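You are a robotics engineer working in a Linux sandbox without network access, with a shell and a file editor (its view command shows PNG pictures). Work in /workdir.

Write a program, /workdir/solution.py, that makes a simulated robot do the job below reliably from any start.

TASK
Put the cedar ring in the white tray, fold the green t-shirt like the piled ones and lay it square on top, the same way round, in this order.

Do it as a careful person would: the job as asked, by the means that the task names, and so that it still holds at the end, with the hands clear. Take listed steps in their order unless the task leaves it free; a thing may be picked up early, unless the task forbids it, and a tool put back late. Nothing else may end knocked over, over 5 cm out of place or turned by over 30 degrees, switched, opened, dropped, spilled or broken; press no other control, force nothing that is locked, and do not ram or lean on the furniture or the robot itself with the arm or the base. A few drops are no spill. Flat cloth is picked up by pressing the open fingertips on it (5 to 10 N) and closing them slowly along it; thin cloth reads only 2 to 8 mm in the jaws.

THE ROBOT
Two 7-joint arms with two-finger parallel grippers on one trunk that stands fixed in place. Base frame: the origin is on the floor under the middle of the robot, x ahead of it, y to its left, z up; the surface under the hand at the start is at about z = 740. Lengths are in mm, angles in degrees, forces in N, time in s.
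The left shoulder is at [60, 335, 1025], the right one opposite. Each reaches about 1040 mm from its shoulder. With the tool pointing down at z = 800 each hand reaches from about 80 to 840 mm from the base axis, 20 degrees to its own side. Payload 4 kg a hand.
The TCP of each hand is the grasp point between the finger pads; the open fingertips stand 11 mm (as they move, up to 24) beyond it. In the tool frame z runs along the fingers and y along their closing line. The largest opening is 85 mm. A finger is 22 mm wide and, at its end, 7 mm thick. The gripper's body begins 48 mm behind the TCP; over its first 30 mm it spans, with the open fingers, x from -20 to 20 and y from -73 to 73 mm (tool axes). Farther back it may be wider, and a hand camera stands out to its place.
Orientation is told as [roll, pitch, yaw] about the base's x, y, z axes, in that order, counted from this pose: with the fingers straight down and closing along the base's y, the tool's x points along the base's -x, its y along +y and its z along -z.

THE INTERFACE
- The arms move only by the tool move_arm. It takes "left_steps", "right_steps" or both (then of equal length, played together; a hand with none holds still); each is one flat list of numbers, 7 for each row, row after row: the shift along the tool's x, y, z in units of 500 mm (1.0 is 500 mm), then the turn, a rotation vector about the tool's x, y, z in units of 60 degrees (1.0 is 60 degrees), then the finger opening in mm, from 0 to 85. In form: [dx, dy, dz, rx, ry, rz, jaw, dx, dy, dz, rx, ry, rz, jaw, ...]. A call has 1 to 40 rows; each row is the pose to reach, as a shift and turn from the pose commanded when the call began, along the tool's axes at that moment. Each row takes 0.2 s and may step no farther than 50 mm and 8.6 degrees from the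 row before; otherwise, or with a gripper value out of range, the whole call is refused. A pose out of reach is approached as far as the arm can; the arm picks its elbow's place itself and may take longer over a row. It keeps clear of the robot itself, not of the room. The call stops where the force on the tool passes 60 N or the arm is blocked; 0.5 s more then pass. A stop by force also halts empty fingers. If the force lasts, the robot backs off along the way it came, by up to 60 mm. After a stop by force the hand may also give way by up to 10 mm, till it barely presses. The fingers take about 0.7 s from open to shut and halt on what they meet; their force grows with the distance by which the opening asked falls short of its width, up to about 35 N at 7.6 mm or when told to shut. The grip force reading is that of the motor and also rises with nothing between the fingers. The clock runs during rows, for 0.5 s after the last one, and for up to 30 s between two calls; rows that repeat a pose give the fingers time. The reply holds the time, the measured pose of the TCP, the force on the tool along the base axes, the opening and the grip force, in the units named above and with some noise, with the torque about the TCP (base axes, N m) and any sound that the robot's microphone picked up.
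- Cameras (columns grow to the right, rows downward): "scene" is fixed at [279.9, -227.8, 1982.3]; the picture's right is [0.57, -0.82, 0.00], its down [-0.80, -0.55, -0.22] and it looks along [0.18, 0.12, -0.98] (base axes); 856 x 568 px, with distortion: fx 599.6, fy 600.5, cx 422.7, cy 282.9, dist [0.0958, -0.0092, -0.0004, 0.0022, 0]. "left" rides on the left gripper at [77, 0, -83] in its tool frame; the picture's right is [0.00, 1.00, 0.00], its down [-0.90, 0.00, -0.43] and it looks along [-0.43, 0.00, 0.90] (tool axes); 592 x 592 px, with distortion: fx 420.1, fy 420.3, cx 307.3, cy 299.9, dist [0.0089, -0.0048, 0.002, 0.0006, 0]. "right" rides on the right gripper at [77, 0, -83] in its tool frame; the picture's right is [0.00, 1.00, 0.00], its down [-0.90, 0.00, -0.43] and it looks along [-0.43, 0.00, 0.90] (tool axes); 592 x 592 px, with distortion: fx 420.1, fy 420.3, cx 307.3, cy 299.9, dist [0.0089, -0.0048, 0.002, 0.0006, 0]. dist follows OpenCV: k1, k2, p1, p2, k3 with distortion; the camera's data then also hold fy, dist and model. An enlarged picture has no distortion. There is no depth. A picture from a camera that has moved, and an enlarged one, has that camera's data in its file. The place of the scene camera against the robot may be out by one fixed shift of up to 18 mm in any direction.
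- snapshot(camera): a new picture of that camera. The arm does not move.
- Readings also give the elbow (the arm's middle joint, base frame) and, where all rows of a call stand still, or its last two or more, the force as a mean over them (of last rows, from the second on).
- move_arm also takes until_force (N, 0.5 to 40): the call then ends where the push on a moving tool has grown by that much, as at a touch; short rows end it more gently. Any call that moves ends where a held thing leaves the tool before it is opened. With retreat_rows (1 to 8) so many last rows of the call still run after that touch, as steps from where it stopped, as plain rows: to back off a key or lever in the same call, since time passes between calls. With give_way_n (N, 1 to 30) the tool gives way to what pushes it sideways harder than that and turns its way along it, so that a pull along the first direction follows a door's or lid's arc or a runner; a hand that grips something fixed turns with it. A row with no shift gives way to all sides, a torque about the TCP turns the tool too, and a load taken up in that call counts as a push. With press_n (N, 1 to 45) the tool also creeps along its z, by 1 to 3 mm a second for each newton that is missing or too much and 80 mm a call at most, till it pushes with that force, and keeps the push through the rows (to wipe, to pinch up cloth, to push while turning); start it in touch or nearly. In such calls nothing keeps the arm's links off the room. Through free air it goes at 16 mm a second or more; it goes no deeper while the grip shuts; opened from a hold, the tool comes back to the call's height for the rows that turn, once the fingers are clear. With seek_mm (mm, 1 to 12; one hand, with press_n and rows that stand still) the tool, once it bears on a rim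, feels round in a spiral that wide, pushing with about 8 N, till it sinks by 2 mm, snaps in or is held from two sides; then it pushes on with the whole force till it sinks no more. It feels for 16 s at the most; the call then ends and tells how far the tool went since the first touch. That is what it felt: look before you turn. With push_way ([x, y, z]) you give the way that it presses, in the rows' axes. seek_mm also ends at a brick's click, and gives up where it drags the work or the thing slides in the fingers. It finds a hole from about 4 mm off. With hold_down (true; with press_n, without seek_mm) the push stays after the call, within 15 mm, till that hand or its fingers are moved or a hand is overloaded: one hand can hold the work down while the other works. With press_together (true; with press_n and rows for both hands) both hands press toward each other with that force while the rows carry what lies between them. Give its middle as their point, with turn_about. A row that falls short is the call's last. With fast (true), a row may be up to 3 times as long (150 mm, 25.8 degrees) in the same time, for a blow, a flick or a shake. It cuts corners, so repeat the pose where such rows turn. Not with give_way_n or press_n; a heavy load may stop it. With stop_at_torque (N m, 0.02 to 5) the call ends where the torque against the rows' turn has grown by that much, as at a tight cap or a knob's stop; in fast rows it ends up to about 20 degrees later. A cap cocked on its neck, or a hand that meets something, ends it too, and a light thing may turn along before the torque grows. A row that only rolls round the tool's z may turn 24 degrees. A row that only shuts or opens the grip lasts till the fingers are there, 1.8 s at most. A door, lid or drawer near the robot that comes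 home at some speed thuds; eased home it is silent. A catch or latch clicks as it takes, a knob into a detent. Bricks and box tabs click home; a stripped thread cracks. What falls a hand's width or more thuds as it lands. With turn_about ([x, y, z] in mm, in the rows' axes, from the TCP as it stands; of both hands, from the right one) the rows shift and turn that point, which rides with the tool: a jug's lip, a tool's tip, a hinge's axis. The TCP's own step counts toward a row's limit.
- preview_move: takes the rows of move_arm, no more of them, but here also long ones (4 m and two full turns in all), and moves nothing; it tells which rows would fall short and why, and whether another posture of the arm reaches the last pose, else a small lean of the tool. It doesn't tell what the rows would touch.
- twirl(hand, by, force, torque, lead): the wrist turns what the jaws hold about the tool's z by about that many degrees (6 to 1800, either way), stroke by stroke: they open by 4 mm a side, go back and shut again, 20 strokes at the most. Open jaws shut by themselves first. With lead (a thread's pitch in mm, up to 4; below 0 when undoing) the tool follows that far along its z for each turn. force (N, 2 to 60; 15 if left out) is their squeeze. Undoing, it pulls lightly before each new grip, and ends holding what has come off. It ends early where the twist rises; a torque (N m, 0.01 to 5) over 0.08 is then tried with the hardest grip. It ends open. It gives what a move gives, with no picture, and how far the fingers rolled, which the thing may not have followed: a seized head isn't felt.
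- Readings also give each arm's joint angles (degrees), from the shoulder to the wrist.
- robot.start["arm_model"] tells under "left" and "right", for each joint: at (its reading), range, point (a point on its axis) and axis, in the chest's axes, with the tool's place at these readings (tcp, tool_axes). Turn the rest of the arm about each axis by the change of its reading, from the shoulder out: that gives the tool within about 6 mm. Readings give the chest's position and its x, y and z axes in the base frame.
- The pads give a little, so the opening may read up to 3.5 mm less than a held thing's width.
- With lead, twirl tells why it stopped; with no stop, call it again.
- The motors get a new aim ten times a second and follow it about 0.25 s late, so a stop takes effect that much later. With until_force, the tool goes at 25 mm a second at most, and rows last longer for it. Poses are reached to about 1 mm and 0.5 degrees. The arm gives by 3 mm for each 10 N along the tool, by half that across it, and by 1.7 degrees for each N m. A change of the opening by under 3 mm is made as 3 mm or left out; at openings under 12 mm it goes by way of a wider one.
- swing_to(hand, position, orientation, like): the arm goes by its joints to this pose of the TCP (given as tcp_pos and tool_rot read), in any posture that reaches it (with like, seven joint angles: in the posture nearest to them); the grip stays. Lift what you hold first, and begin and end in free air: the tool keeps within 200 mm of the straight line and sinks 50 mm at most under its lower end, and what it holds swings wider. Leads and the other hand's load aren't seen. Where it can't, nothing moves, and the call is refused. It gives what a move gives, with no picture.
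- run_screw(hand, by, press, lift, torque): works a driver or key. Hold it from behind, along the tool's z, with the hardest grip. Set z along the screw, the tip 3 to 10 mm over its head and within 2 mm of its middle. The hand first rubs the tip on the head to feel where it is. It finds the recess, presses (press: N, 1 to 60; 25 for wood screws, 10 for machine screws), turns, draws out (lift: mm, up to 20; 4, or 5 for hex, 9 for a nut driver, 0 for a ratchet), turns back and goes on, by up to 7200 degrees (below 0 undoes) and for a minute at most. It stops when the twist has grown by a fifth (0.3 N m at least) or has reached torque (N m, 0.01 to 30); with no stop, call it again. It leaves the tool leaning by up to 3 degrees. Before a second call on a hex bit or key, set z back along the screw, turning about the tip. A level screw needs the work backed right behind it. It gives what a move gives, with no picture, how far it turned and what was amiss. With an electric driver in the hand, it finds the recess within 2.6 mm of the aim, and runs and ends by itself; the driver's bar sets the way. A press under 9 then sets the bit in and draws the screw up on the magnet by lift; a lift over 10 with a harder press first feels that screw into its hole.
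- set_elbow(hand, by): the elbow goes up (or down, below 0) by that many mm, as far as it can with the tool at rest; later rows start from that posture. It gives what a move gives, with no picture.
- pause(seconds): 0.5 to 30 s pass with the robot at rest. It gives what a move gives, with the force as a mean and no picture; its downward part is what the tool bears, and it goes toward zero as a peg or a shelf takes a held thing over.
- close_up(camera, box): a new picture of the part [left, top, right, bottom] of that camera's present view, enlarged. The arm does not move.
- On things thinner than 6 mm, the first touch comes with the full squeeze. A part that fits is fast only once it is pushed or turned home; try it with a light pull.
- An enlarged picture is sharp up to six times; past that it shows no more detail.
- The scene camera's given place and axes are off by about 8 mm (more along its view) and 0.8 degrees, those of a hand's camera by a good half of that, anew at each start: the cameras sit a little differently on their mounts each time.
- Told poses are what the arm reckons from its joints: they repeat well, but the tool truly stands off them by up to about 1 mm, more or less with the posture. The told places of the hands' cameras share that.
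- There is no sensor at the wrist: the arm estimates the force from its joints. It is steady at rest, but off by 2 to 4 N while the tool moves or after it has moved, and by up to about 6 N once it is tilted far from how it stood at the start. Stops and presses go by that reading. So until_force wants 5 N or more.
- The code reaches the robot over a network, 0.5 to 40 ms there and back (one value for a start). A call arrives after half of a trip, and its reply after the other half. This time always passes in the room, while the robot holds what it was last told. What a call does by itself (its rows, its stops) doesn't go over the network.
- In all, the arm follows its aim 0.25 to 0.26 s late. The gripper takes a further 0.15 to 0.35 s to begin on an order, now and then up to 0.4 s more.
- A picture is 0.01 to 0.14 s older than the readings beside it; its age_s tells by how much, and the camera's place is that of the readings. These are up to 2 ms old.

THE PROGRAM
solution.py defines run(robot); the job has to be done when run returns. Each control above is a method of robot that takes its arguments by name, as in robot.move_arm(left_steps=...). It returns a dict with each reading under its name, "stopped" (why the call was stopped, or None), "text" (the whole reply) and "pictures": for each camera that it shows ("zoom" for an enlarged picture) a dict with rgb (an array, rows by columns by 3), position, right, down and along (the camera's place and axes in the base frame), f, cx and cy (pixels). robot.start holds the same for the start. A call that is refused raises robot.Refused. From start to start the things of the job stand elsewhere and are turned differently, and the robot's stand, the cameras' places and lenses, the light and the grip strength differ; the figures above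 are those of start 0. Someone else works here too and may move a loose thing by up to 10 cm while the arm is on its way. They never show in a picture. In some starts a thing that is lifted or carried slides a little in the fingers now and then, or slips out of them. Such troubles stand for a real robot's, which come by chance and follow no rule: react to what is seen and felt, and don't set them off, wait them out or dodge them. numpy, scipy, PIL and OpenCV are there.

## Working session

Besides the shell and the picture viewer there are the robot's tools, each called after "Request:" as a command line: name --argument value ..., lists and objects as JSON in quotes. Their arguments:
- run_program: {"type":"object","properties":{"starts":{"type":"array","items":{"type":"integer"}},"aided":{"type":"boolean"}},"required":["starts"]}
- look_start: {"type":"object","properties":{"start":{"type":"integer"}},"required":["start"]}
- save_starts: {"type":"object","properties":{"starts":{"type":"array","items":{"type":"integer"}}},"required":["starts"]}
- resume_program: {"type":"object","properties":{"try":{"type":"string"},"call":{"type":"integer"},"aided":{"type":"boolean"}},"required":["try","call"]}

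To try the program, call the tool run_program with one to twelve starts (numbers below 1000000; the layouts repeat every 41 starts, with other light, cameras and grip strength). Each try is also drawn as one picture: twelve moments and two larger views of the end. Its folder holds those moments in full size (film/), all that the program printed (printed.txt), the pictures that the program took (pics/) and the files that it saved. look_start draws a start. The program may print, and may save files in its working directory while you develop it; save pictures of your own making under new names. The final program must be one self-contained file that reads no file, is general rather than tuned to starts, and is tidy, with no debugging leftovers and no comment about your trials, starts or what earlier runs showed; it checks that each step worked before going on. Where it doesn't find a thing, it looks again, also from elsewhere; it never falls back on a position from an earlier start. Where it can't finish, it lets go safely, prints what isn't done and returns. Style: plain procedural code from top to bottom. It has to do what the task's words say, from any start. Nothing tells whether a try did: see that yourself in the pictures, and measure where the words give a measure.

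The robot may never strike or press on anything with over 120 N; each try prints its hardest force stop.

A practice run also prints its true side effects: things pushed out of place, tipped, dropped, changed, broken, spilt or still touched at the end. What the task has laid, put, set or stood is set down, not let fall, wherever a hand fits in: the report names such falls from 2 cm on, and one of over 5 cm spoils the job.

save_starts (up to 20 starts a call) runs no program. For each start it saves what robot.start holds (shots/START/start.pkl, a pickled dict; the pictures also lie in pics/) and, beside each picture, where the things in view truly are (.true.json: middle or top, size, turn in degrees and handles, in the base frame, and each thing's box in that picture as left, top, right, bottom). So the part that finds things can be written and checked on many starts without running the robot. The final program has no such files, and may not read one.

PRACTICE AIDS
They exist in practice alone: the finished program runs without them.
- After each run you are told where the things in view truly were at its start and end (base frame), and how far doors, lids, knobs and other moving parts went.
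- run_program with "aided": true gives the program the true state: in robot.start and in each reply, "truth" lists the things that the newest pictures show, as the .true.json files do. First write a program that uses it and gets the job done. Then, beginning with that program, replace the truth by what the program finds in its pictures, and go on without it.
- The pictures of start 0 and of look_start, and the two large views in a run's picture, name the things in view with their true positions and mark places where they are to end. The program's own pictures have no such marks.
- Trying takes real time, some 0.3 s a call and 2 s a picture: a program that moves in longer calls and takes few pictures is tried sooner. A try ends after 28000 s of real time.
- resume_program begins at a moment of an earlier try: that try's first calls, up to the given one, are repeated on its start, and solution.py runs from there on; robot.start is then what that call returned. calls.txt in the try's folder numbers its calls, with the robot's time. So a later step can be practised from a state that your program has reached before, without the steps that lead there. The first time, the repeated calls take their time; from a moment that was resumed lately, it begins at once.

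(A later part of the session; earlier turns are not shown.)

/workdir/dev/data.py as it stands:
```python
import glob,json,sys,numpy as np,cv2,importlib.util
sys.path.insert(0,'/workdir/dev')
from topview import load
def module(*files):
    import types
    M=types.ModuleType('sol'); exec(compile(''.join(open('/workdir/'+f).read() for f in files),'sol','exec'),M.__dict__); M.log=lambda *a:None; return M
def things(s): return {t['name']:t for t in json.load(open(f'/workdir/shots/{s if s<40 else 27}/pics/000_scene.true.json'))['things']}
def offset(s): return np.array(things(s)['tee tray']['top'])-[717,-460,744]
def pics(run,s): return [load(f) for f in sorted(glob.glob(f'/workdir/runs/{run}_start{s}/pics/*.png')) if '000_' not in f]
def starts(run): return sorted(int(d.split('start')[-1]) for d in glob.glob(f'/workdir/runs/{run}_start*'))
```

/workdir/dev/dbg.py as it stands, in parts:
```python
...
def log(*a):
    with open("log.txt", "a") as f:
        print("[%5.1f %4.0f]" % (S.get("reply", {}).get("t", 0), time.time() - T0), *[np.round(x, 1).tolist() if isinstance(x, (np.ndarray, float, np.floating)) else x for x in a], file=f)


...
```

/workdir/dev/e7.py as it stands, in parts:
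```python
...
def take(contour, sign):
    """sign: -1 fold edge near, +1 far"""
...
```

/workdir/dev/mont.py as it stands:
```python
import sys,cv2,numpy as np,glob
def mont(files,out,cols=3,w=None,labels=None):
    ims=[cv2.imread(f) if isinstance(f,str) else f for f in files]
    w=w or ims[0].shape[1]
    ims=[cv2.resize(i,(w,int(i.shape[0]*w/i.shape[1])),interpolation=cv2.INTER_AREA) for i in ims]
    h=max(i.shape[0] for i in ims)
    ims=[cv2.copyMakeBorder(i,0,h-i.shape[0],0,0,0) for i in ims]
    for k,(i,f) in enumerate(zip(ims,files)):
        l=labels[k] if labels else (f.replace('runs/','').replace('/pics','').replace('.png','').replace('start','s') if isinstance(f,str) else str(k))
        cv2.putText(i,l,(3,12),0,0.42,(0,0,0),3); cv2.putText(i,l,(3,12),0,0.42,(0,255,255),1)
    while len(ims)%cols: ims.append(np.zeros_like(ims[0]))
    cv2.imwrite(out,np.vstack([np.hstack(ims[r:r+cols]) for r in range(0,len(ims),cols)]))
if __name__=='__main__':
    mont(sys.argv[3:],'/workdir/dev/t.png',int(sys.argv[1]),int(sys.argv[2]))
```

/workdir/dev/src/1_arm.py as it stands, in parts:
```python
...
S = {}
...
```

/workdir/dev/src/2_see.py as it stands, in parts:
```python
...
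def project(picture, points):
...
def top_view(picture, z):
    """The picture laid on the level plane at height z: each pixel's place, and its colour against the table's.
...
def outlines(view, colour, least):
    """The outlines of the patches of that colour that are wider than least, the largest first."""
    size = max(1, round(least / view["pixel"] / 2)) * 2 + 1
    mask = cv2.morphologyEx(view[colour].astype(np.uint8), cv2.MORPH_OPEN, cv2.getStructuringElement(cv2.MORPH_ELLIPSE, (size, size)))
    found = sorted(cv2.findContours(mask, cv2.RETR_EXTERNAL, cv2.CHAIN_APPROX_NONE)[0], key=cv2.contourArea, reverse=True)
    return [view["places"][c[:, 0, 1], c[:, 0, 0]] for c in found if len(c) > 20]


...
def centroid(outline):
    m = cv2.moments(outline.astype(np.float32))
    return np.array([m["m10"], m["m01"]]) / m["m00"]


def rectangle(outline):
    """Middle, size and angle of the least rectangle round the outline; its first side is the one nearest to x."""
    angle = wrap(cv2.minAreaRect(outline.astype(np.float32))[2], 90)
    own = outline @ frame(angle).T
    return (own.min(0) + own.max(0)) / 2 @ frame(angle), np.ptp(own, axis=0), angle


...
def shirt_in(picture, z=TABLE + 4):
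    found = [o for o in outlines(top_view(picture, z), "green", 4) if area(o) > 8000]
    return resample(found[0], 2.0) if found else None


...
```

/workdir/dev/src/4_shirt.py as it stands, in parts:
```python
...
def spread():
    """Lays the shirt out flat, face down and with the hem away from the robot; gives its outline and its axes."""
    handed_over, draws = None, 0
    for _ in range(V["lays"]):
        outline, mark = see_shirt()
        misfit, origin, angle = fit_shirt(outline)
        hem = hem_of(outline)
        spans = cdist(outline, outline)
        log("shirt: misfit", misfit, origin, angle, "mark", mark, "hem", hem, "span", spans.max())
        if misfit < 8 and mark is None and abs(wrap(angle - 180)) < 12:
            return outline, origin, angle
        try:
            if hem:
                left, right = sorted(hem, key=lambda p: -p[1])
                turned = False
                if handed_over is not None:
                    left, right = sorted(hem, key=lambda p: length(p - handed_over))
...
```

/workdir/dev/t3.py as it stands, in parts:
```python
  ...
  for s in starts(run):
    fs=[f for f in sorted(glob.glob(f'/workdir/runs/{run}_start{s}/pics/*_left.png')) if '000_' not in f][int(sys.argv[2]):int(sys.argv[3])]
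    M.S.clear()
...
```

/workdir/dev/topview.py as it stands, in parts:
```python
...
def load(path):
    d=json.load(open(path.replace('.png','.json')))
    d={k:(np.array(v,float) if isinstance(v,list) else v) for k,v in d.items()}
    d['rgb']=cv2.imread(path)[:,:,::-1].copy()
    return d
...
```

```bash
cd /workdir/dev; cat > sheet.py <<'E'
"""sheet.py RUN width [starts|-] [lo hi]: top views of the shirt after the ring step"""
import sys,glob,cv2,numpy as np,re,json
sys.path.insert(0,'/workdir/dev')
from mont import mont
run=sys.argv[1]; w=int(sys.argv[2]); sel=sys.argv[3].split(',') if len(sys.argv)>3 and sys.argv[3]!='-' else None
lo,hi=(int(sys.argv[4]),int(sys.argv[5])) if len(sys.argv)>5 else (0,99)
rows=[]
for d in sorted(glob.glob(f'/workdir/runs/{run}_start*'),key=lambda d:int(d.split('start')[-1])):
    if sel and d.split('start')[-1] not in sel: continue
    fs=[f for f in sorted(glob.glob(d+'/pics/*_left.png')+glob.glob(d+'/pics/*_right.png')) if '000_' not in f]
    try:
        L=open(d+'/log.txt').read(); k=re.search(r'first shirt picture (\d+)',L)
        k=int(k.group(1)) if k else int(re.findall(r'pic (\d+)',L[:L.index('shirt: misfit')])[-1])-1
    except Exception: k=0
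    fs=fs[k:]
    fs=fs[lo:hi] if hi else fs[lo:]
    if fs: rows.append([(cv2.imread(f)[20:460,85:525],d.split('start')[-1]+':'+f.split('/')[-1][:3]) for f in fs])
n=max(map(len,rows)); ims=[];ls=[]
for r in rows:
    r=r+[(np.zeros((440,440,3),np.uint8),'')]*(n-len(r)); ims+=[x[0] for x in r]; ls+=[x[1] for x in r]
mont(ims,'/workdir/dev/t.png',n,w,ls)
E
python sheet.py 012 165 - 1 12; for s in 0 2 3 4 5 6 7 8 9 13 14 23; do head -1 ../runs/012_start$s/log.txt | sed 's/[:,{}'"'"']//g; s/lays 7//; s/hem_in 5 x0 5 short 20 corner_u 20//; s/half_u 18//; s/hem_to 390//' ; grep -E "trouble|!!|result" ../runs/012_start$s/log.txt | cut -c1-200; done
```

```text
[  0.0    0] 0  pick 0 toward 1 hang 520  side cross  half_in 6  right (270 45) fold_side 22 fold_in 14 fold_jaw 54
[109.1  214] !! stopped in row 20 (left hand): the held thing left the tool; the commanded pose is now the measured one [[45.6, 31.3, -15.3, 32.9, 23.0, 82.3, -36.3], [-48.3, 8.2, -45.9, 94.1, 6.2, 80
[109.1  214] trouble stopped in row 20 (left hand): the held thing left the tool; the commanded pose is now the measured one
[167.7  639] trouble no cloth in the fingers
[256.0 1179] trouble the shirt does not lie flat
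[  0.0    0] 2  pick 1 toward -1 hang 466  side plain  half_in 6  right (95 22) fold_side 22 fold_in 8 fold_jaw 44
[275.6 1183] result [-13.9, -2.1] [202.5, 240.4] -1.1
[  0.0    0] 3  pick 0 toward 1 hang 520  side seq  half_in 6  right (270 45) fold_side 22 fold_in 8 fold_jaw 44
[313.8 1314] result [-16.4, 1.2] [209.4, 251.3] 0.9
[  0.0    0] 4  pick 1 toward -1 hang 520  side cross  half_in 12  right (270 45) fold_side 22 fold_in 8 fold_jaw 44
[ 64.3   61] trouble the ring is not in the fingers
[299.8 1335] result [-11.6, 3.5] [210.5, 216.5] -0.9
[  0.0    0] 5  pick 0 toward 1 hang 466  side plain  half_in 12  right (95 22) fold_side 22 fold_in 14 fold_jaw 54
[270.9 1213] !! stopped in row 35 (left hand): the arm was blocked; the commanded pose is now the measured one [[-35.5, 47.5, -16.6, 29.1, 11.6, 104.5, 116.5], [51.1, 61.3, -16.7, 30.9, 9.4, 29.3, -14
[270.9 1213] trouble stopped in row 35 (left hand): the arm was blocked; the commanded pose is now the measured one
[  0.0    0] 6  pick 1 toward -1 hang 466  side seq  half_in 12  right (95 22) fold_side 22 fold_in 14 fold_jaw 54
[299.9 1299] result [-25.1, 0.5] [201.4, 243.2] -1.0
[  0.0    0] 7  pick 1 toward -1 hang 520  side plain  half_in 6  right (270 45) fold_side 22 fold_in 14 fold_jaw 54
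[136.5  389] !! stopped in row 16 (right hand): the force on the tool passed its limit at 61 N (the readings are from after the stop); the commanded pose is now the measured one [[-7.9, 60.4, -20.1, 6
[136.5  389] trouble stopped in row 16 (right hand): the force on the tool passed its limit at 61 N (the readings are from after the stop); the commanded pose is now the measured one
[259.5 1111] result [-30.6, 6.3] [213.1, 220.6] -2.5
[  0.0    0] 8  pick 0 toward 1 hang 466  side seq  half_in 6  right (95 22) fold_side 22 fold_in 8 fold_jaw 36
[337.1 1484] result [-6.1, 7.1] [210.4, 237.4] -1.9
[  0.0    0] 9  pick 1 toward -1 hang 520  side seq  half_in 12  right (270 45) fold_side 22 fold_in 8 fold_jaw 36
[290.2 1328] !! stopped in row 5 (left hand): the arm was blocked; the commanded pose is now the measured one [[-36.2, 34.7, -1.1, 99.9, 0.0, 46.2, 123.6], [40.2, 67.1, -33.5, 57.6, 0.7, 23.6, 46.4]] 
[290.2 1328] trouble stopped in row 5 (left hand): the arm was blocked; the commanded pose is now the measured one
[  0.0    0] 13  pick 0 toward 1 hang 466  side cross  half_in 6  right (95 22) fold_side 22 fold_in 8 fold_jaw 44
[ 68.8   75] !! stopped in row 12 (right hand): the held thing left the tool; the commanded pose is now the measured one [[22.4, 4.2, 34.0, 96.5, -2.4, 79.8, 11.8], [-7.2, 40.7, -20.3, 89.8, 16.4, 52.
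[ 68.8   75] trouble stopped in row 12 (right hand): the held thing left the tool; the commanded pose is now the measured one
[279.1 1100] !! stopped in row 6 (left hand): the arm was blocked (hand on something outside); the commanded pose is now the measured one [[7.0, 64.4, 0.8, 45.2, 3.3, 68.4, -10.1], [3.1, 73.8, -23.0, 
[279.1 1100] trouble stopped in row 6 (left hand): the arm was blocked (hand on something outside); the commanded pose is now the measured one
[284.5 1128] trouble the shirt does not lie flat
[  0.0    0] 14  pick 0 toward 1 hang 520  side plain  half_in 12  right (270 45) fold_side 22 fold_in 8 fold_jaw 36
[268.8 1240] result [-8.0, -1.9] [220.1, 235.3] 3.0
[  0.0    0] 23  pick 1 toward -1 hang 466  side cross  half_in 12  right (95 22) fold_side 22 fold_in 8 fold_jaw 36
[ 42.2   41] !! stopped in row 9 (left hand): the held thing left the tool; the commanded pose is now the measured one [[6.9, 31.5, 5.8, 111.6, -4.6, 37.4, 2.1], [-8.8, 4.8, -0.5, 95.2, 0.3, 80.2, 8.3
[ 42.2   41] trouble stopped in row 9 (left hand): the held thing left the tool; the commanded pose is now the measured one
[ 81.2   81] trouble the ring is not in the fingers
[127.6  145] trouble the ring is not in sight
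[194.9  532] !! stopped in row 16 (right hand): the arm was blocked (hand on something outside); the commanded pose is now the measured one [[4.7, 72.6, 3.1, 29.2, -3.6, 74.1, -3.0], [5.6, 70.6, -19.0
[194.9  532] trouble stopped in row 16 (right hand): the arm was blocked (hand on something outside); the commanded pose is now the measured one
[328.4 1362] result [-4.6, -7.2] [227.5, 249.0] 2.3
```

View /workdir/dev/t.png

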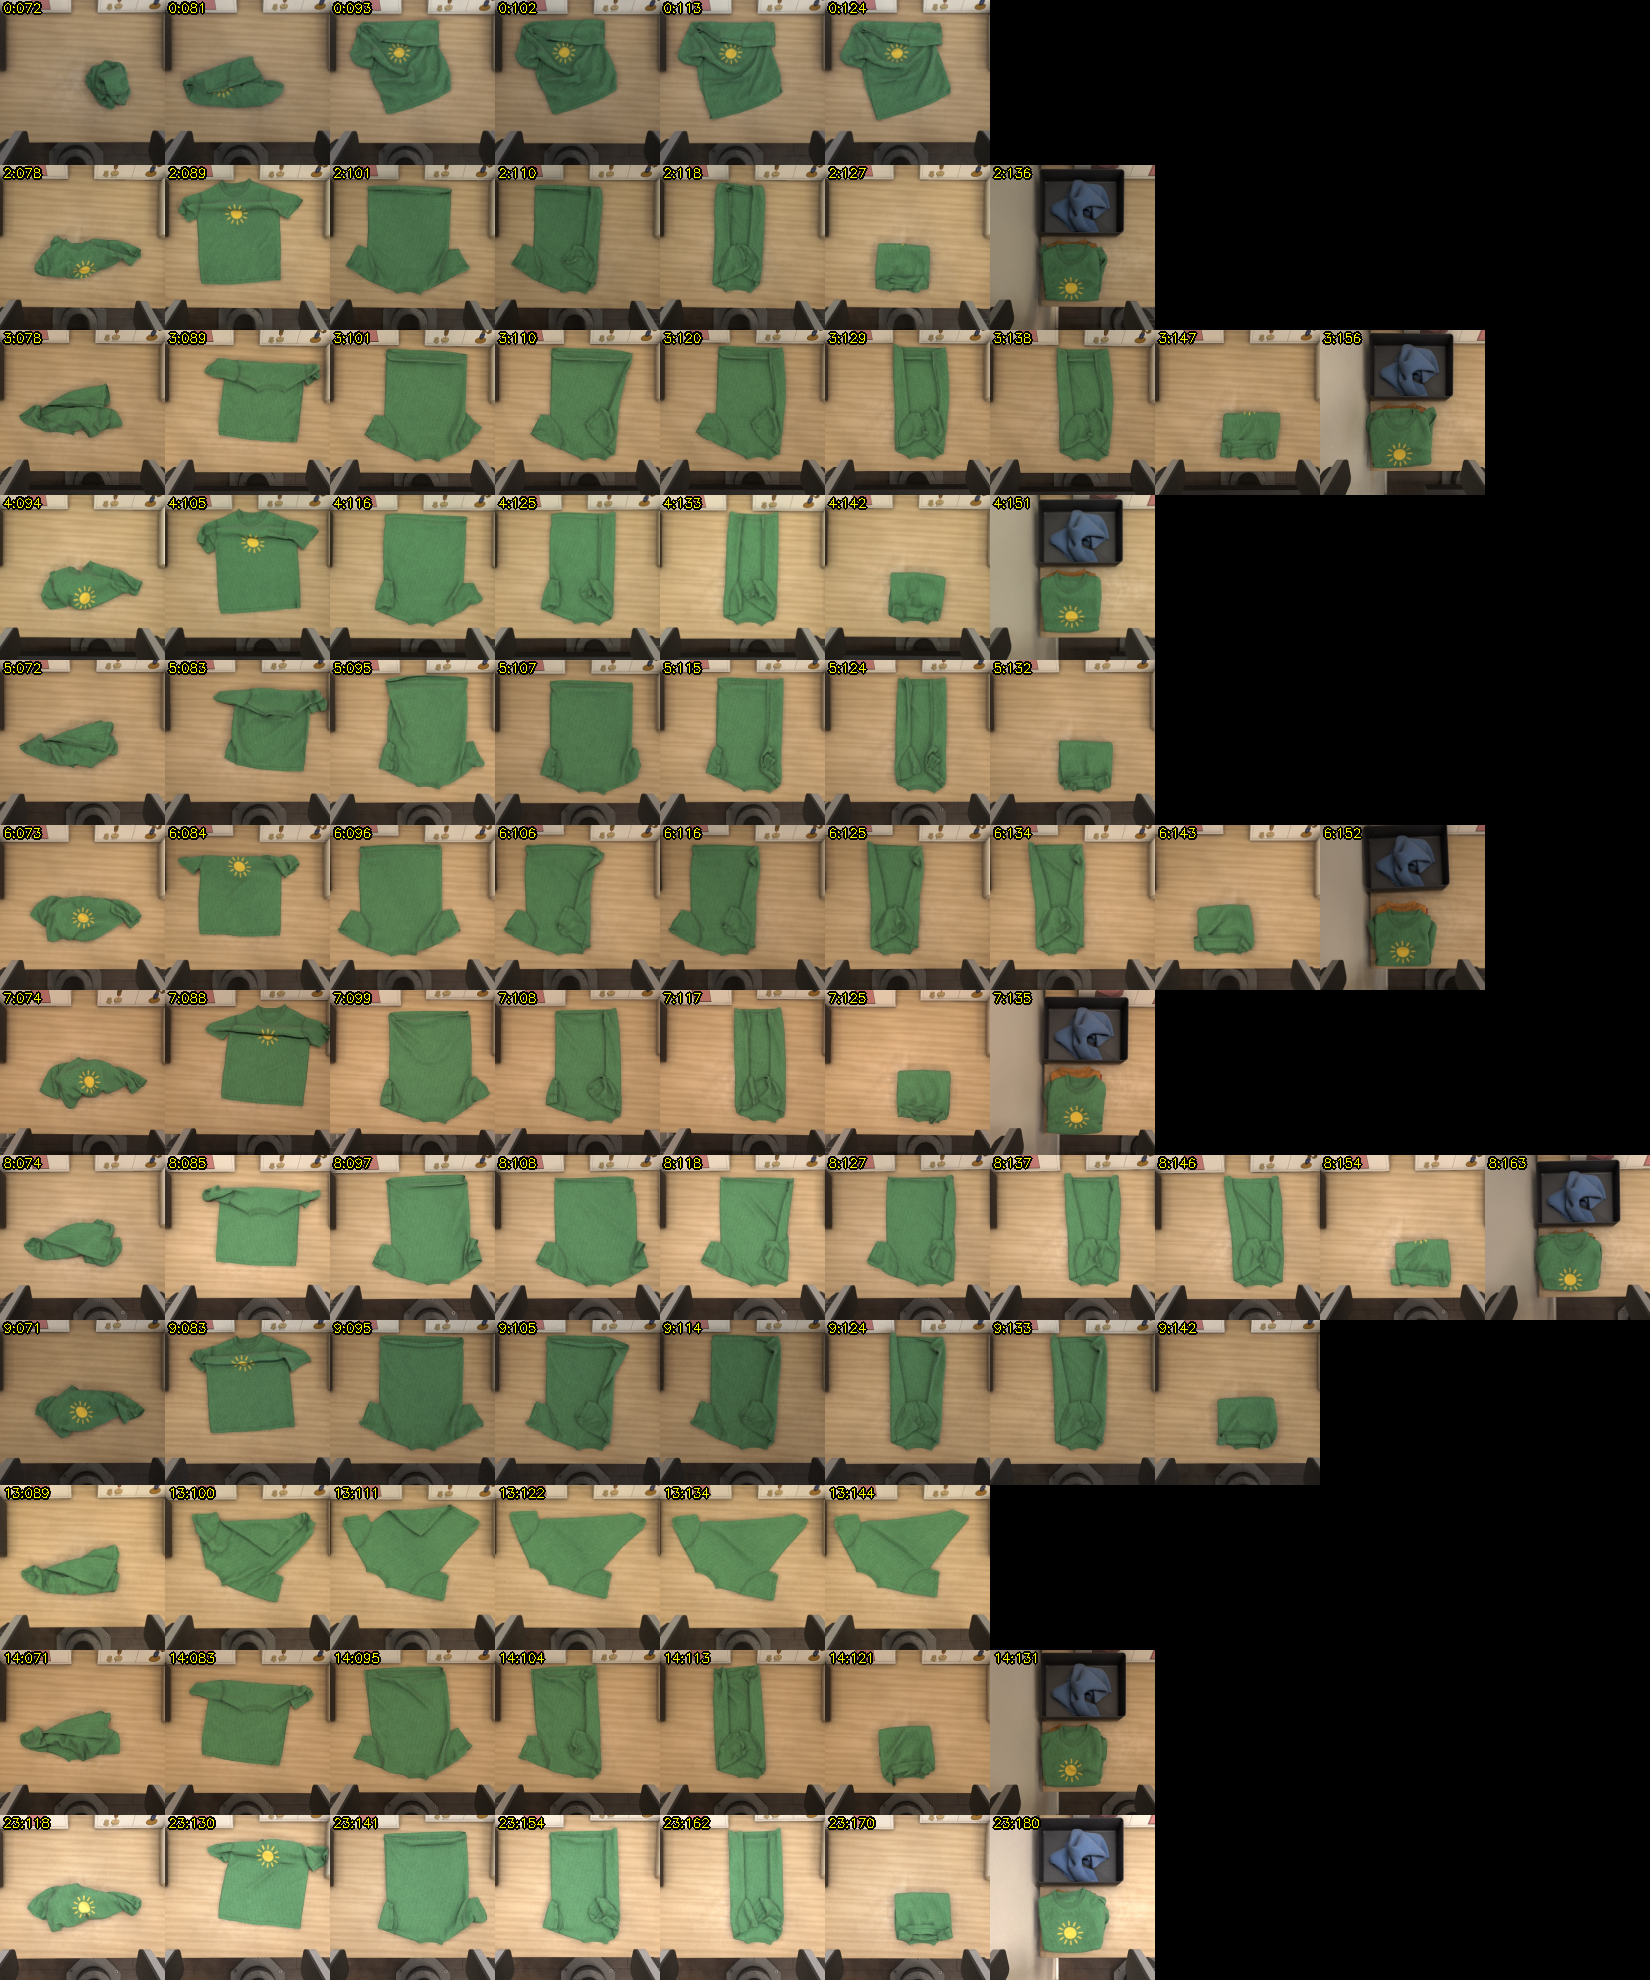

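```bash
cd /workdir/dev; cat > crop.py <<'E'
"""crop.py RUN cols width half s:pic ... : rectified crops round the shirt (pic 'L' = last, 'L1' = the one before)"""
from data import *
from mont import mont
M=module('dev/src/1_arm.py','dev/src/2_see.py')
run,cols,w,half=sys.argv[1],int(sys.argv[2]),int(sys.argv[3]),float(sys.argv[4]); ims=[];ls=[]
for a in sys.argv[5:]:
    s,k=a.split(':'); fs=[f for f in sorted(glob.glob(f'/workdir/runs/{run}_start{s}/pics/*_left.png')) if '000_' not in f]
    f=fs[-1-int(k[1:] or 0)] if k[0]=='L' else [f for f in fs if f.split('/')[-1].startswith(k.zfill(3))][0]
    p=load(f); p['camera']='left'; M.S.clear(); z=744
    o=M.shirt_in(p); c=M.rectangle(o)[0]
    if c[1]>330: z=792; o=M.shirt_in(p,z); c=M.rectangle(o)[0]
    t=np.linspace(half,-half,w); G=np.dstack(np.meshgrid(t,t,indexing='ij'))+c
    im=cv2.remap(p['rgb'],*M.project(p,np.dstack([G,np.full((w,w),z)])),cv2.INTER_CUBIC)[...,::-1].astype(np.float32)
    im=np.clip(im*125/np.median(im[w//3:2*w//3,w//3:2*w//3,1]),0,255).astype(np.uint8)
    ims.append(im); ls.append(a+' %.0fx%.0f'%tuple(M.rectangle(o)[1]))
mont(ims,'t.png',cols,w,ls)
E
python crop.py 012 6 310 250 2:101 3:101 4:116 7:099 14:095 6:096 2:118 3:138 4:133 7:117 14:113 6:134 ; cp t.png m0.png; python crop.py 012 6 310 150 2:L1 3:L1 4:L1 7:L1 14:L1 6:L1 2:L 3:L 4:L 7:L 14:L 6:L; python -c "
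import cv2,numpy as np; cv2.imwrite('t.png',np.vstack([cv2.imread('m0.png'),cv2.imread('t.png')]))"; grep -A200 "shirt: misfit" ../runs/012_start4/log.txt | grep -v "hem?" | cut -c1-230 | sed 's/corners.*//' | tail -n +8
```

```text
[162.6  349] shut [-1.4 -1.3] |l [396, 271, 741, 179, 0, 0] F [-0.4, -0.8, 7.8] jaw 2.9 31.1 |r [444, -95, 741, 204, 0, 0] F [-0.4, 2.1, 6.1] jaw 2.9 30.9
[168.5  403] taut |l [364, 299, 1150, 180, 10, 0] F [-1.8, -3.0, 0.8] jaw 2.9 30.6 |r [364, -149, 1150, 180, 10, 0] F [-1.3, 3.1, -0.5] jaw 2.9 30.6
[178.7  463]   pic 20 tee [[330, 230, 742], [352, -75, 753], [647, -132, 747], [614, 317, 757]] neck [722.0, 106.0, 742.0] open 0.9 top 771.0 
[178.7  463] shirt: misfit 8.7 [334.5, 76.0] 2.8 mark [605.8, 103.0] hem (array([335.69376087, 228.16908553]), array([353.89119414, -78.22997282])) span 493.4
[184.6  476] touch |l [342, 213, 738, 93, 0, 0] F [-2.4, 0.3, 8.0] jaw 30.7 0.9 |r [358, -63, 738, 273, 0, 0] F [-0.2, -0.6, 7.4] jaw 30.4 0.5
[190.9  537] shut [0.3 0.4] |l [342, 213, 740, 93, 0, 0] F [-0.5, 0.1, 5.4] jaw 5.8 3.2 |r [358, -63, 740, 273, 0, 0] F [0.6, -0.5, 6.1] jaw 2.6 30.9
[196.1  582] taut |l [334, 224, 1209, 90, 10, 0] F [-2.3, -1.8, 0.7] jaw 2.9 30.6 |r [334, -74, 1210, 270, 10, 0] F [-0.8, 1.6, -1.0] jaw 2.6 31.2
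[202.8  631] laid |l [687, 219, 751, 90, 15, 0] F [-2.2, 0.3, 1.4] jaw 2.9 30.4 |r [687, -69, 749, 270, 15, 0] F [-0.8, 0.0, -0.2] jaw 2.6 30.2
[208.6  651]   pic 21 tee [[711, 229, 750], [704, -83, 751], [388, -127, 741], [356, 208, 755]] neck [294.0, 93.0, 742.0] open 0.9 top 767.0 
[208.6  651] shirt: misfit 6.6 [716.4, 74.0] 177.6 mark None hem (array([705.74770602, -83.49641025]), array([712.50042336, 229.75420131])) span 499.8
[208.6  651] side 1 right [21.2, 153.1] [316.8, 221.6]
[214.0  666] touch |r [689, -78, 738, 178, 0, 2] F [-0.8, 0.2, 4.2] jaw 30.4 0.4 |l [391, -134, 738, 178, 0, -2] F [-2.6, 1.8, 8.0] jaw 30.1 0.7
[220.3  732] shut [1.8 0. ] |r [689, -78, 738, 178, 0, 2] F [-0.9, 0.0, 6.1] jaw 2.6 31.1 |l [391, -134, 740, 178, 0, -2] F [-1.0, 2.0, 4.4] jaw 2.9 8.0
[224.7  762] over |r [693, 22, 754, 177, 3, 2] F [0.3, -0.7, 0.8] jaw 2.6 30.9 |l [401, 103, 755, 178, 0, 0] F [-1.1, -0.8, 0.3] jaw 2.6 6.7
[231.6  784]   pic 22 tee [[714, 222, 750], [707, 34, 756], [401, 87, 752], [359, 206, 755]] neck [297.0, 90.0, 743.0] open 0.7 top 774.0 
[231.6  784] side -1 left [19.1, -143.9] [368.0, -163.5]
[238.5  810] touch |l [703, 219, 738, 178, 0, -6] F [-1.3, 0.0, 4.9] jaw 30.4 0.0 |r [356, 253, 738, 178, 0, 6] F [-2.8, -2.1, 9.9] jaw 30.7 0.8
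[240.3  826] shut [ 1.1 -1. ] |l [703, 219, 739, 178, 0, -6] F [-1.2, 0.5, 3.9] jaw 2.6 30.6 |r [356, 253, 741, 178, 0, 6] F [-1.3, -0.3, 6.0] jaw 3.5 30.7
[242.9  852] over |l [700, 136, 755, 178, 0, 0] F [-0.7, 0.8, 3.4] jaw 2.6 30.3 |r [350, 132, 755, 178, 0, 0] F [-0.4, 0.9, -0.1] jaw 3.5 31.1
[248.8  871]   pic 23 tee [[711, 118, 757], [709, 40, 756], [403, 91, 752], [350, 164, 745]] neck [298.0, 95.0, 742.0] open 0.6 top 774.0 
[254.4  886] touch |l [703, 161, 738, 178, 0, 0] F [-4.1, -0.3, 6.6] jaw 31.7 0.0 |r [704, -4, 738, 178, 4, 0] F [-1.7, 0.3, 5.3] jaw 32.3 0.2
[260.9  938] shut [0.8 1.2] |l [703, 161, 739, 178, 0, 0] F [-2.7, -0.8, 6.3] jaw 3.5 31.4 |r [704, -4, 739, 178, 4, 0] F [-0.5, 1.4, 5.1] jaw 5.8 4.4
[266.3  980] over |l [346, 177, 763, 177, 0, 0] F [-2.3, -2.0, 2.2] jaw 3.5 30.8 |r [333, 12, 762, 178, 0, 0] F [-0.6, 0.3, 1.7] jaw 3.5 31.3
[271.4 1005]   pic 24 tee [[353, 136, 785], [333, 53, 781], [400, 91, 750], [352, 163, 745]] neck [299.0, 95.0, 743.0] open 0.2 top 791.0 
[271.4 1005] packet [387.4, 88.9] [197.4, 211.8] -3.8
[277.4 1034] touch |l [477, 166, 737, 86, -1, -8] F [-2.6, -0.3, 17.2] jaw 45.4 4.0 |r [466, 0, 739, 266, 3, 45] F [-4.6, -1.7, 22.9] jaw 46.4 4.8
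[279.1 1059] shut [-2.9 -3. ] |l [477, 166, 743, 86, -1, -8] F [-3.1, 1.2, 8.2] jaw 5.8 30.9 |r [466, 0, 746, 266, 3, 45] F [-2.7, -0.3, 13.7] jaw 4.8 31.4
[286.9 1229] hung |l [485, 694, 1055, 91, 0, 0] F [-1.9, -0.4, 0.6] jaw 5.1 30.5 |r [488, 527, 1054, 271, 14, 58] F [-1.4, -0.8, 4.2] jaw 4.8 30.8
[291.0 1311] placed |l [289, 691, 801, 91, 0, 0] F [0.0, -0.2, 1.3] jaw 4.8 31.1 |r [293, 526, 801, 271, 0, 45] F [-0.9, -0.8, 3.9] jaw 4.5 30.4
[299.8 1335]   pic 25 tee [[463, 708, 779], [454, 520, 791], [397, 609, 794], [419, 668, 803]] neck [465.0, 611.0, 784.0] open 0.3 top 824.0 
[299.8 1335] result [-11.6, 3.5] [210.5, 216.5] -0.9
```

View /workdir/dev/t.png

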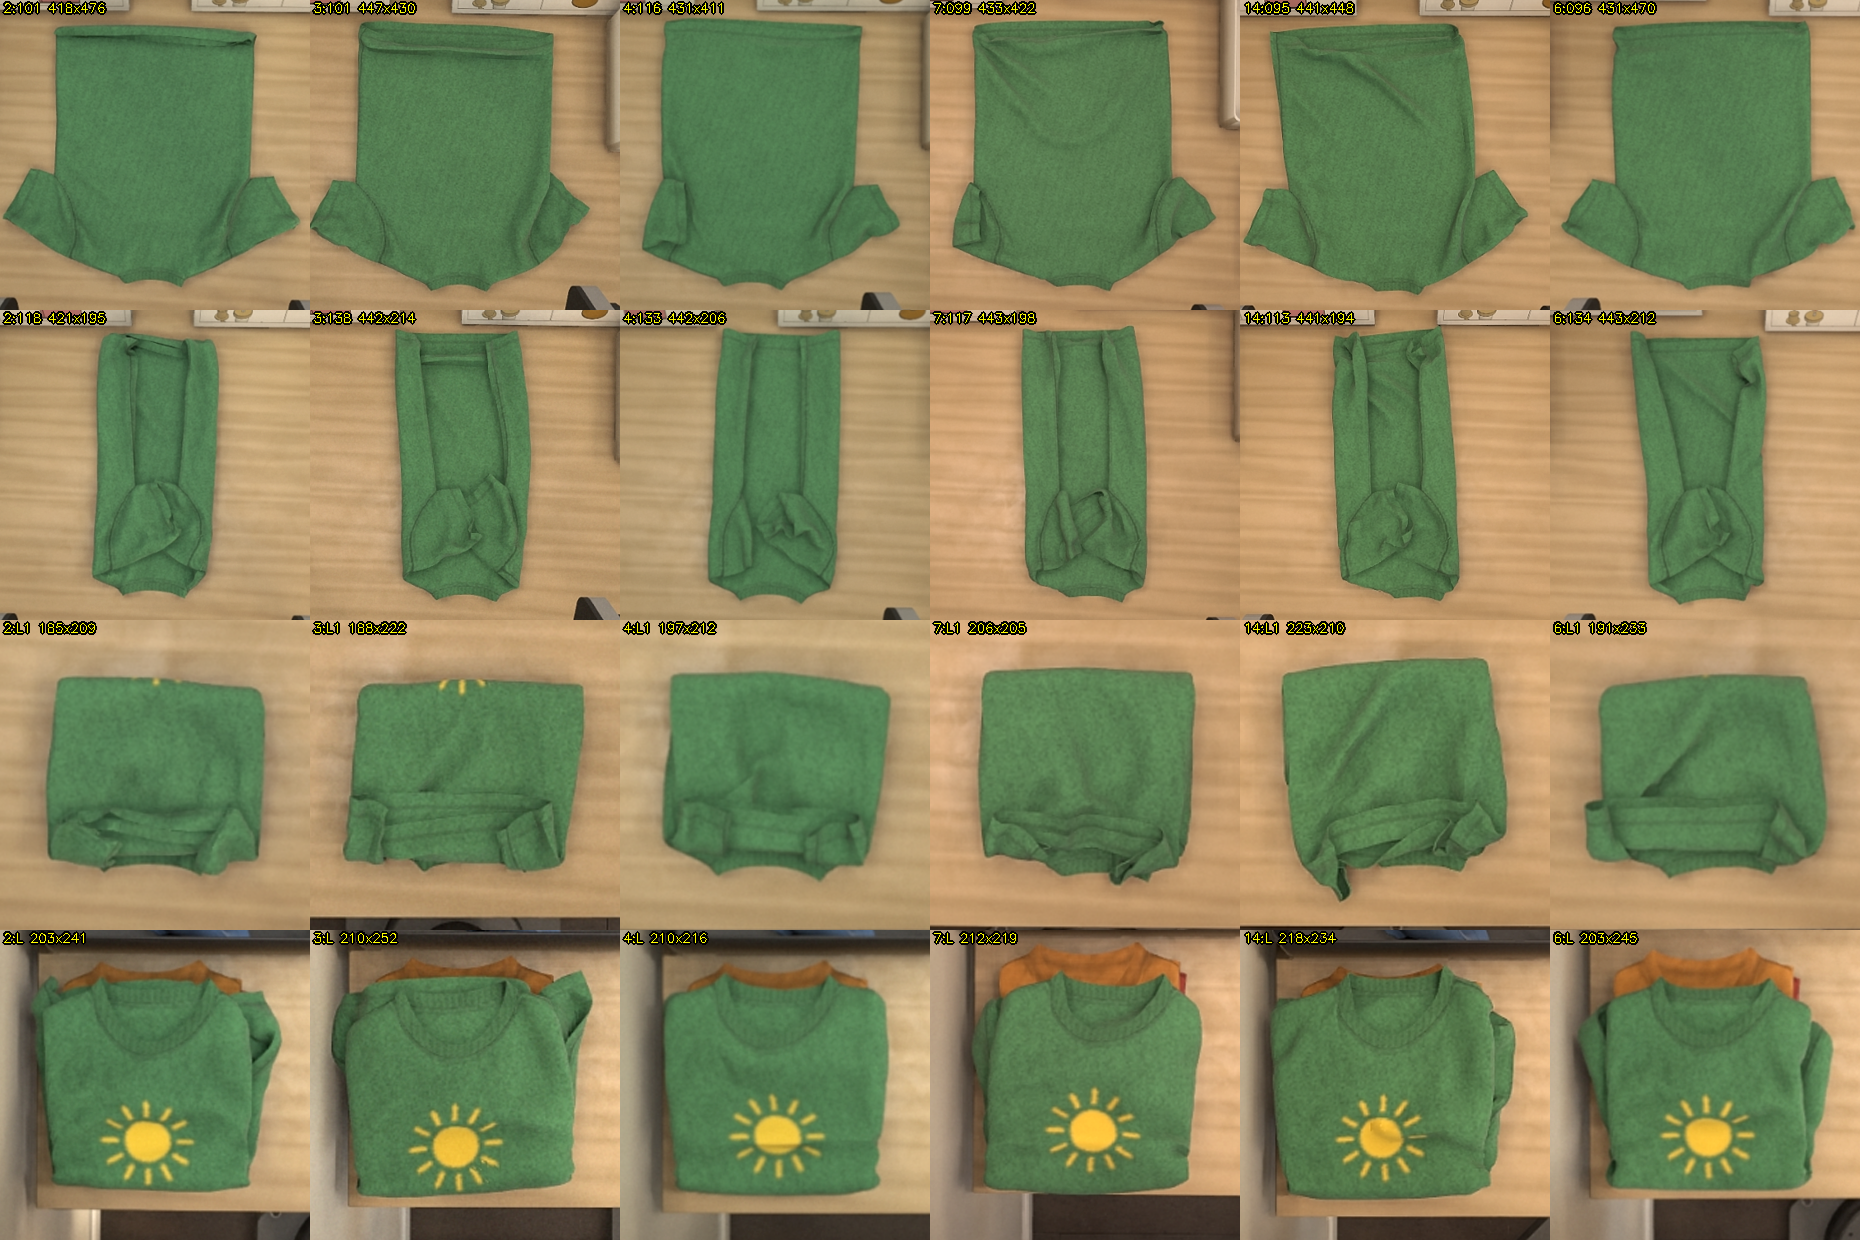

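```bash
cd /workdir/runs; for s in 5 9; do grep -v "hem?" 012_start$s/log.txt | sed 's/corners.*//' | tail -n 7 | cut -c1-400 | grep -v trouble; done; echo; grep -v -E "ring\?|swing" 012_start23/log.txt | sed 's/corners.*//; s/ tee .*//' | grep -v -E "pic [0-9]+$"| sed -n 4,34p | cut -c1-190; echo; grep -v -E "ring\?|swing" 012_start4/log.txt | sed 's/corners.*//; s/ tee .*//' | grep -v -E "pic [0-9]+$"| sed -n 9,22p | cut -c1-190
```

```text
[247.8 1053] over |l [426, 121, 763, 179, 0, 0] F [0.5, -0.9, 1.5] jaw 2.9 20.6 |r [427, -38, 763, 179, 0, 0] F [-0.4, -0.9, -0.4] jaw 3.5 21.0
[254.4 1085]   pic 22 tee [[411, 83, 784], [424, -1, 775], [497, -9, 758], [445, 50, 745]] neck [382.0, 34.0, 743.0] open 0.2 top 790.0 
[254.4 1085] packet [471.9, 39.4] [195.9, 207.7] -2.8
[261.1 1117] touch |l [557, 115, 735, 87, 0, -8] F [-2.1, 0.5, 14.4] jaw 56.3 3.9 |r [552, -46, 736, 92, 1, 22] F [-2.3, -3.2, 12.8] jaw 56.0 3.4
[263.4 1147] shut [-1.2 -1.4] |l [557, 115, 742, 87, 0, -8] F [-0.6, 0.0, 10.9] jaw 8.3 16.6 |r [552, -46, 743, 92, 1, 22] F [-1.3, -3.0, 5.3] jaw 6.7 18.9
[270.9 1213] !! stopped in row 35 (left hand): the arm was blocked; the commanded pose is now the measured one [[-35.5, 47.5, -16.6, 29.1, 11.6, 104.5, 116.5], [51.1, 61.3, -16.7, 30.9, 9.4, 29.3, -140.1]] {'left': [584.0, 642.0, 1057.0, 91.0, 0.0, -1.0, 0.0], 'right': [583.0, 482.0, 1055.0, 96.0, 28.0, 53.0, 0.0]}
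[267.2 1047] packet [539.9, 1.9] [200.7, 234.9] 0.0
[273.9 1082] touch |l [626, 94, 738, 90, 0, -8] F [-3.5, 1.5, 14.0] jaw 37.0 2.6 |r [631, -84, 740, 270, 0, 45] F [-0.4, -2.1, 16.8] jaw 36.0 2.1
[275.7 1103] shut [-1.5 -2.7] |l [626, 94, 742, 90, 0, -8] F [-1.8, 0.8, 8.5] jaw 3.3 42.8 |r [631, -84, 746, 270, 0, 45] F [0.3, -0.1, 6.5] jaw 1.7 42.3
[283.2 1235] hung |l [640, 602, 1054, 91, 5, 3] F [-2.9, -5.8, 0.4] jaw 2.3 43.1 |r [640, 426, 1056, 272, 22, 56] F [1.7, 0.5, -1.9] jaw 1.7 42.7
[287.7 1307] placed |l [437, 596, 803, 91, -1, 0] F [-0.4, -5.9, 2.3] jaw 2.3 42.4 |r [445, 422, 801, 272, 0, 45] F [2.1, 0.2, 0.4] jaw 1.7 43.0
[290.2 1328] !! stopped in row 5 (left hand): the arm was blocked; the commanded pose is now the measured one [[-36.2, 34.7, -1.1, 99.9, 0.0, 46.2, 123.6], [40.2, 67.1, -33.5, 57.6, 0.7, 23.6, 46.4]] {'left': [437.0, 592.0, 818.0, 92.0, -0.0, -1.0, 34.0], 'right': [446.0, 423.0, 823.0, 272.0, 0.0, 45.0, 34.0]}

[ 24.6   20]   pic 3 ring [535.0, 555.0, 790.0]
[ 24.6   21]   pic 4 ring [535.0, 555.0, 790.0]
[ 24.6   21] table 384.7 890.8 83.0
[ 24.6   21] error [-5.2, -2.7] spot [465.2, 0.0]
[ 27.8   25]   pic 5 ring [535.0, 555.0, 790.0]
[ 29.6   27]   pic 6 ring [535.0, 555.0, 790.0]
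[ 29.6   27] ring at [537.2, 555.1, 772.6] False
[ 34.3   32]   pic 7 ring [535.0, 555.0, 790.0]
[ 38.2   35] ground 779.4 ring [535. 556. 784.] |l [535, 556, 770, 180, 0, 0] F [-0.7, -0.6, 2.7] jaw 72.6 0.7
[ 40.0   37] ring |l [534, 556, 778, 180, 0, 0] F [-0.2, -0.5, 0.7] jaw 47.1 41.6
[ 42.2   41] !! stopped in row 9 (left hand): the held thing left the tool; the commanded pose is now the measured one [[6.9, 31.5, 5.8, 111.6, -4.6, 37.4, 2.1], [-8.8, 4.8, -0.5, 95.2, 0.3,
[ 42.2   41] trouble stopped in row 9 (left hand): the held thing left the tool; the commanded pose is now the measured one
[ 48.2   46]   pic 8 ring [459.0, 368.0, 748.0]
[ 48.2   46] ring at [459.8, 366.0, 740.0] False
[ 52.3   51]   pic 9 ring [459.0, 368.0, 748.0]
[ 56.1   53] ground 740.9 ring [459. 369. 743.] |l [459, 369, 732, 180, 0, 0] F [-1.1, 0.2, 3.0] jaw 72.6 0.4
[ 58.5   55] ring |l [460, 369, 740, 180, 0, 0] F [0.6, -0.7, 1.6] jaw 46.4 41.7
[ 64.4   62] set True |l [465, 0, 740, 180, 0, 0] F [-0.6, 0.0, 0.0] jaw 46.4 42.0
[ 69.0   68]   pic 10 ring [465.0, 1.0, 748.0]
[ 69.0   68] ring at [466.0, -1.1, 740.0] True
[ 71.3   71]   pic 11 ring [465.0, 1.0, 748.0]
[ 75.8   76]   pic 12 ring [465.0, 1.0, 748.0]
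[ 79.5   79] ground 740.6 ring [459.   1. 740.] |r [458, 2, 731, 180, 0, 0] F [0.2, 0.4, 1.2] jaw 72.6 0.7
[ 81.2   81] ring |r [459, 1, 740, 180, 0, 0] F [-0.4, 2.0, 0.7] jaw 0.0 33.9
[ 81.2   81] trouble the ring is not in the fingers
[ 87.4   88]   pic 13 ring [446.0, 87.0, 748.0]
[ 87.4   88] ring at [446.2, 85.9, 740.0] True
[ 89.8   91]   pic 14 ring [446.0, 87.0, 748.0]
[ 94.8   99]   pic 15 ring [446.0, 87.0, 748.0]
[ 98.4  101] ground 740.7 ring [440.  88. 740.] |r [441, 88, 731, 180, 0, 0] F [-1.1, -0.1, 1.2] jaw 72.6 0.3
[100.6  102] ring |r [440, 88, 739, 180, 0, 0] F [-0.8, 0.5, -0.2] jaw 47.9 41.3

[ 30.0   28]   pic 6 ring [385.0, 605.0, 790.0]
[ 30.0   28] ring at [386.2, 604.5, 773.9] False
[ 34.5   32]   pic 7 ring [385.0, 605.0, 790.0]
[ 38.0   35] ground 779.8 ring [383. 606. 780.] |l [382, 606, 771, 180, 0, 0] F [-4.3, -0.1, 0.1] jaw 72.3 0.6
[ 40.4   37] ring |l [383, 606, 779, 180, 0, 0] F [-2.0, 0.5, -0.6] jaw 47.4 30.7
[ 47.4   44] set True |l [312, 16, 738, 180, 0, 0] F [-2.8, 0.4, 1.8] jaw 47.4 30.4
[ 51.8   49]   pic 8 ring [314.0, 16.0, 748.0]
[ 51.8   49] ring at [314.6, 15.8, 740.0] True
[ 54.2   52]   pic 9 ring [314.0, 16.0, 748.0]
[ 58.7   56]   pic 10 ring [314.0, 16.0, 748.0]
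[ 62.4   60] ground 741.0 ring [313.  21. 741.] |r [313, 21, 732, 180, 0, 0] F [-1.0, 0.7, 0.5] jaw 72.3 0.7
[ 64.3   61] ring |r [313, 21, 740, 180, 0, 0] F [-2.0, 1.3, 1.4] jaw 0.0 24.5
[ 64.3   61] trouble the ring is not in the fingers
[ 71.3   68]   pic 11 ring [280.0, -30.0, 748.0]
```

```bash
cd /workdir/runs; for s in 2 3 4 5 6 7 8 9 14 23; do echo $s $(head -1 012_start$s/log.txt | sed "s/.*'right'//; s/'//g"); grep -A2 "packet" 012_start$s/log.txt | tail -2 | sed -E 's/\[[0-9]+, -?[0-9]+, (7[0-9]+),[^]]*\]/\1/g; s/F \[[^,]*,[^,]*,/F/g' | cut -c14-| tr '\n' ' '; echo; done; grep -B12 "not in sight" 012_start23/log.txt | grep -E "ring" | cut -c1-150;  grep -h "ring?" 012_start*/log.txt | awk '{print $(NF)}' | sort -n | uniq -c | tr '\n' ';'
```

```text
2 : (95, 22), fold_side: 22, fold_in: 8, fold_jaw: 44}
touch |l 737 F 11.9] jaw 45.4 3.2 |r 738 F 18.4] jaw 46.4 3.6 shut [-1.5 -2.8] |l 742 F 6.5] jaw 4.7 32.6 |r 744 F 8.4] jaw 5.8 33.3 
3 : (270, 45), fold_side: 22, fold_in: 8, fold_jaw: 44}
touch |l 737 F 16.9] jaw 46.4 4.3 |r 739 F 16.7] jaw 48.0 4.2 shut [-2.2 -2.6] |l 743 F 11.5] jaw 5.6 21.9 |r 745 F 15.4] jaw 6.4 18.0 
4 : (270, 45), fold_side: 22, fold_in: 8, fold_jaw: 44}
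touch |l 737 F 17.2] jaw 45.4 4.0 |r 739 F 22.9] jaw 46.4 4.8 shut [-2.9 -3. ] |l 743 F 8.2] jaw 5.8 30.9 |r 746 F 13.7] jaw 4.8 31.4 
5 : (95, 22), fold_side: 22, fold_in: 14, fold_jaw: 54}
touch |l 735 F 14.4] jaw 56.3 3.9 |r 736 F 12.8] jaw 56.0 3.4 shut [-1.2 -1.4] |l 742 F 10.9] jaw 8.3 16.6 |r 743 F 5.3] jaw 6.7 18.9 
6 : (95, 22), fold_side: 22, fold_in: 14, fold_jaw: 54}
touch |l 735 F 11.9] jaw 55.3 3.1 |r 736 F 18.1] jaw 55.9 4.4 shut [-0.1 -2.6] |l 741 F 10.5] jaw 8.8 10.0 |r 744 F 12.8] jaw 7.7 33.1 
7 : (270, 45), fold_side: 22, fold_in: 14, fold_jaw: 54}
touch |l 735 F 14.4] jaw 55.6 4.5 |r 738 F 20.6] jaw 56.3 6.4 shut [-2.6 -3. ] |l 743 F 7.9] jaw 6.3 40.7 |r 746 F 12.1] jaw 8.4 17.4 
8 : (95, 22), fold_side: 22, fold_in: 8, fold_jaw: 36}
touch |l 738 F 14.7] jaw 36.9 2.4 |r 739 F 13.5] jaw 36.5 2.2 shut [-1.6 -1.2] |l 742 F 10.2] jaw 4.2 44.8 |r 743 F 9.0] jaw 4.6 44.8 
9 : (270, 45), fold_side: 22, fold_in: 8, fold_jaw: 36}
touch |l 738 F 14.0] jaw 37.0 2.6 |r 740 F 16.8] jaw 36.0 2.1 shut [-1.5 -2.7] |l 742 F 8.5] jaw 3.3 42.8 |r 746 F 6.5] jaw 1.7 42.3 
14 : (270, 45), fold_side: 22, fold_in: 8, fold_jaw: 36}
touch |l 738 F 12.9] jaw 36.7 2.1 |r 740 F 18.8] jaw 37.4 3.8 shut [-1.1 -2.7] |l 742 F 8.9] jaw 3.5 27.5 |r 746 F 12.5] jaw 5.1 27.5 
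23 : (95, 22), fold_side: 22, fold_in: 8, fold_jaw: 36}
touch |l 738 F 12.4] jaw 36.5 2.7 |r 739 F 11.0] jaw 36.9 2.1 shut [-0.9 -0.5] |l 741 F 8.7] jaw 4.6 41.3 |r 742 F 8.0] jaw 3.0 42.0 
[124.1  140] ring? [2247.0, 1108.9, -956.4] 12.8 22.0 0.7 0.0
[124.1  140] ring? [2527.8, 1403.9, -1578.6] 10.0 20.7 0.7 0.0
[127.6  145]   pic 21 ring [742.0, -361.0, 752.0]
[127.6  145] ring? [878.4, 274.1, 854.3] 59.0 83.6 0.7 0.0
[127.6  145] ring? [999.7, 414.6, 627.0] 40.5 92.2 0.7 0.20000000298023224
[127.6  145] ring? [1148.6, 13.0, 581.4] 38.1 45.5 0.6 0.0
[127.6  145] ring? [383.6, 212.6, -2240.6] 8.2 45.9 0.8 0.10000000149011612
[127.6  145] ring? [2423.1, -758.6, -1414.1] 10.6 27.4 0.8 0.0
[127.6  145] ring? [3464.3, -1518.6, -2676.7] 7.3 24.2 0.7 0.0
[127.6  145] ring? [3231.4, -659.7, -2966.0] 6.8 25.0 0.7 0.0
[127.6  145] ring? [3093.1, 593.6, -2277.0] 8.1 18.5 0.8 0.0
[127.6  145] trouble the ring is not in sight
      1 -0.0;     56 0.0;     31 0.10000000149011612;      6 0.20000000298023224;      3 0.30000001192092896;      5 0.4000000059604645;      5 0.5;      2 0.6000000238418579;      2 0.699999988079071;      5 0.800000011920929;      6 0.8999999761581421;      3 1.0;     11 1.100000023841858;      2 1.2000000476837158;      1 1.2999999523162842;      1 1.399999976158142;      1 1.7000000476837158;      1 1.7999999523162842;     10 2.0;      6 2.0999999046325684;      3 2.200000047683716;      2 2.299999952316284;      2 2.4000000953674316;      3 2.5;
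```

```bash
cd /workdir/dev; cat > t4.py <<'E'
from data import *
from mont import mont
M=module('dev/src/1_arm.py','dev/src/2_see.py'); ims=[];ls=[]
for s in starts('011'):
    M.S.clear(); p=pics('011',s)[1]; p['camera']='left'; o=M.shirt_in(p); v=M.top_view(p,744)
    im=p['rgb'][...,::-1].copy(); px=lambda q: np.round(np.column_stack(M.project(p,np.c_[q,np.full(len(q),744)]))).astype(np.int32)
    c=M.centroid(o); t=''
    for w,col in ((90,(255,0,0)),(120,(0,0,255)),(140,(0,255,255))):
        core=M.outlines(v,'green',w)[0]; d=M.cKDTree(core).query(o)[0]
        score=np.array([np.take(d,range(i-15,i+16),mode='wrap').mean() for i in range(len(o))]); i=score.argmax()
        other=score[np.linalg.norm(o-o[i],axis=1)>90].max(); t+=' %.0f/%.0f'%(score[i],other)
        cv2.polylines(im,[px(core)],True,col,1); cv2.circle(im,tuple(px(o[[i]])[0].tolist()),3,col,-1)
    x,y=px(c[None])[0]; ims.append(im[y-105:y+105,x-105:x+105]); ls.append(str(s)+t)
mont(ims,'t.png',6,260,ls)
E
python t4.py
```

```text
Traceback (most recent call last):
  File "/workdir/dev/t4.py", line 9, in <module>
    core=M.outlines(v,'green',w)[0]; d=M.cKDTree(core).query(o)[0]
         ~~~~~~~~~~~~~~~~~~~~~~~^^^
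IndexError: list index out of range
```

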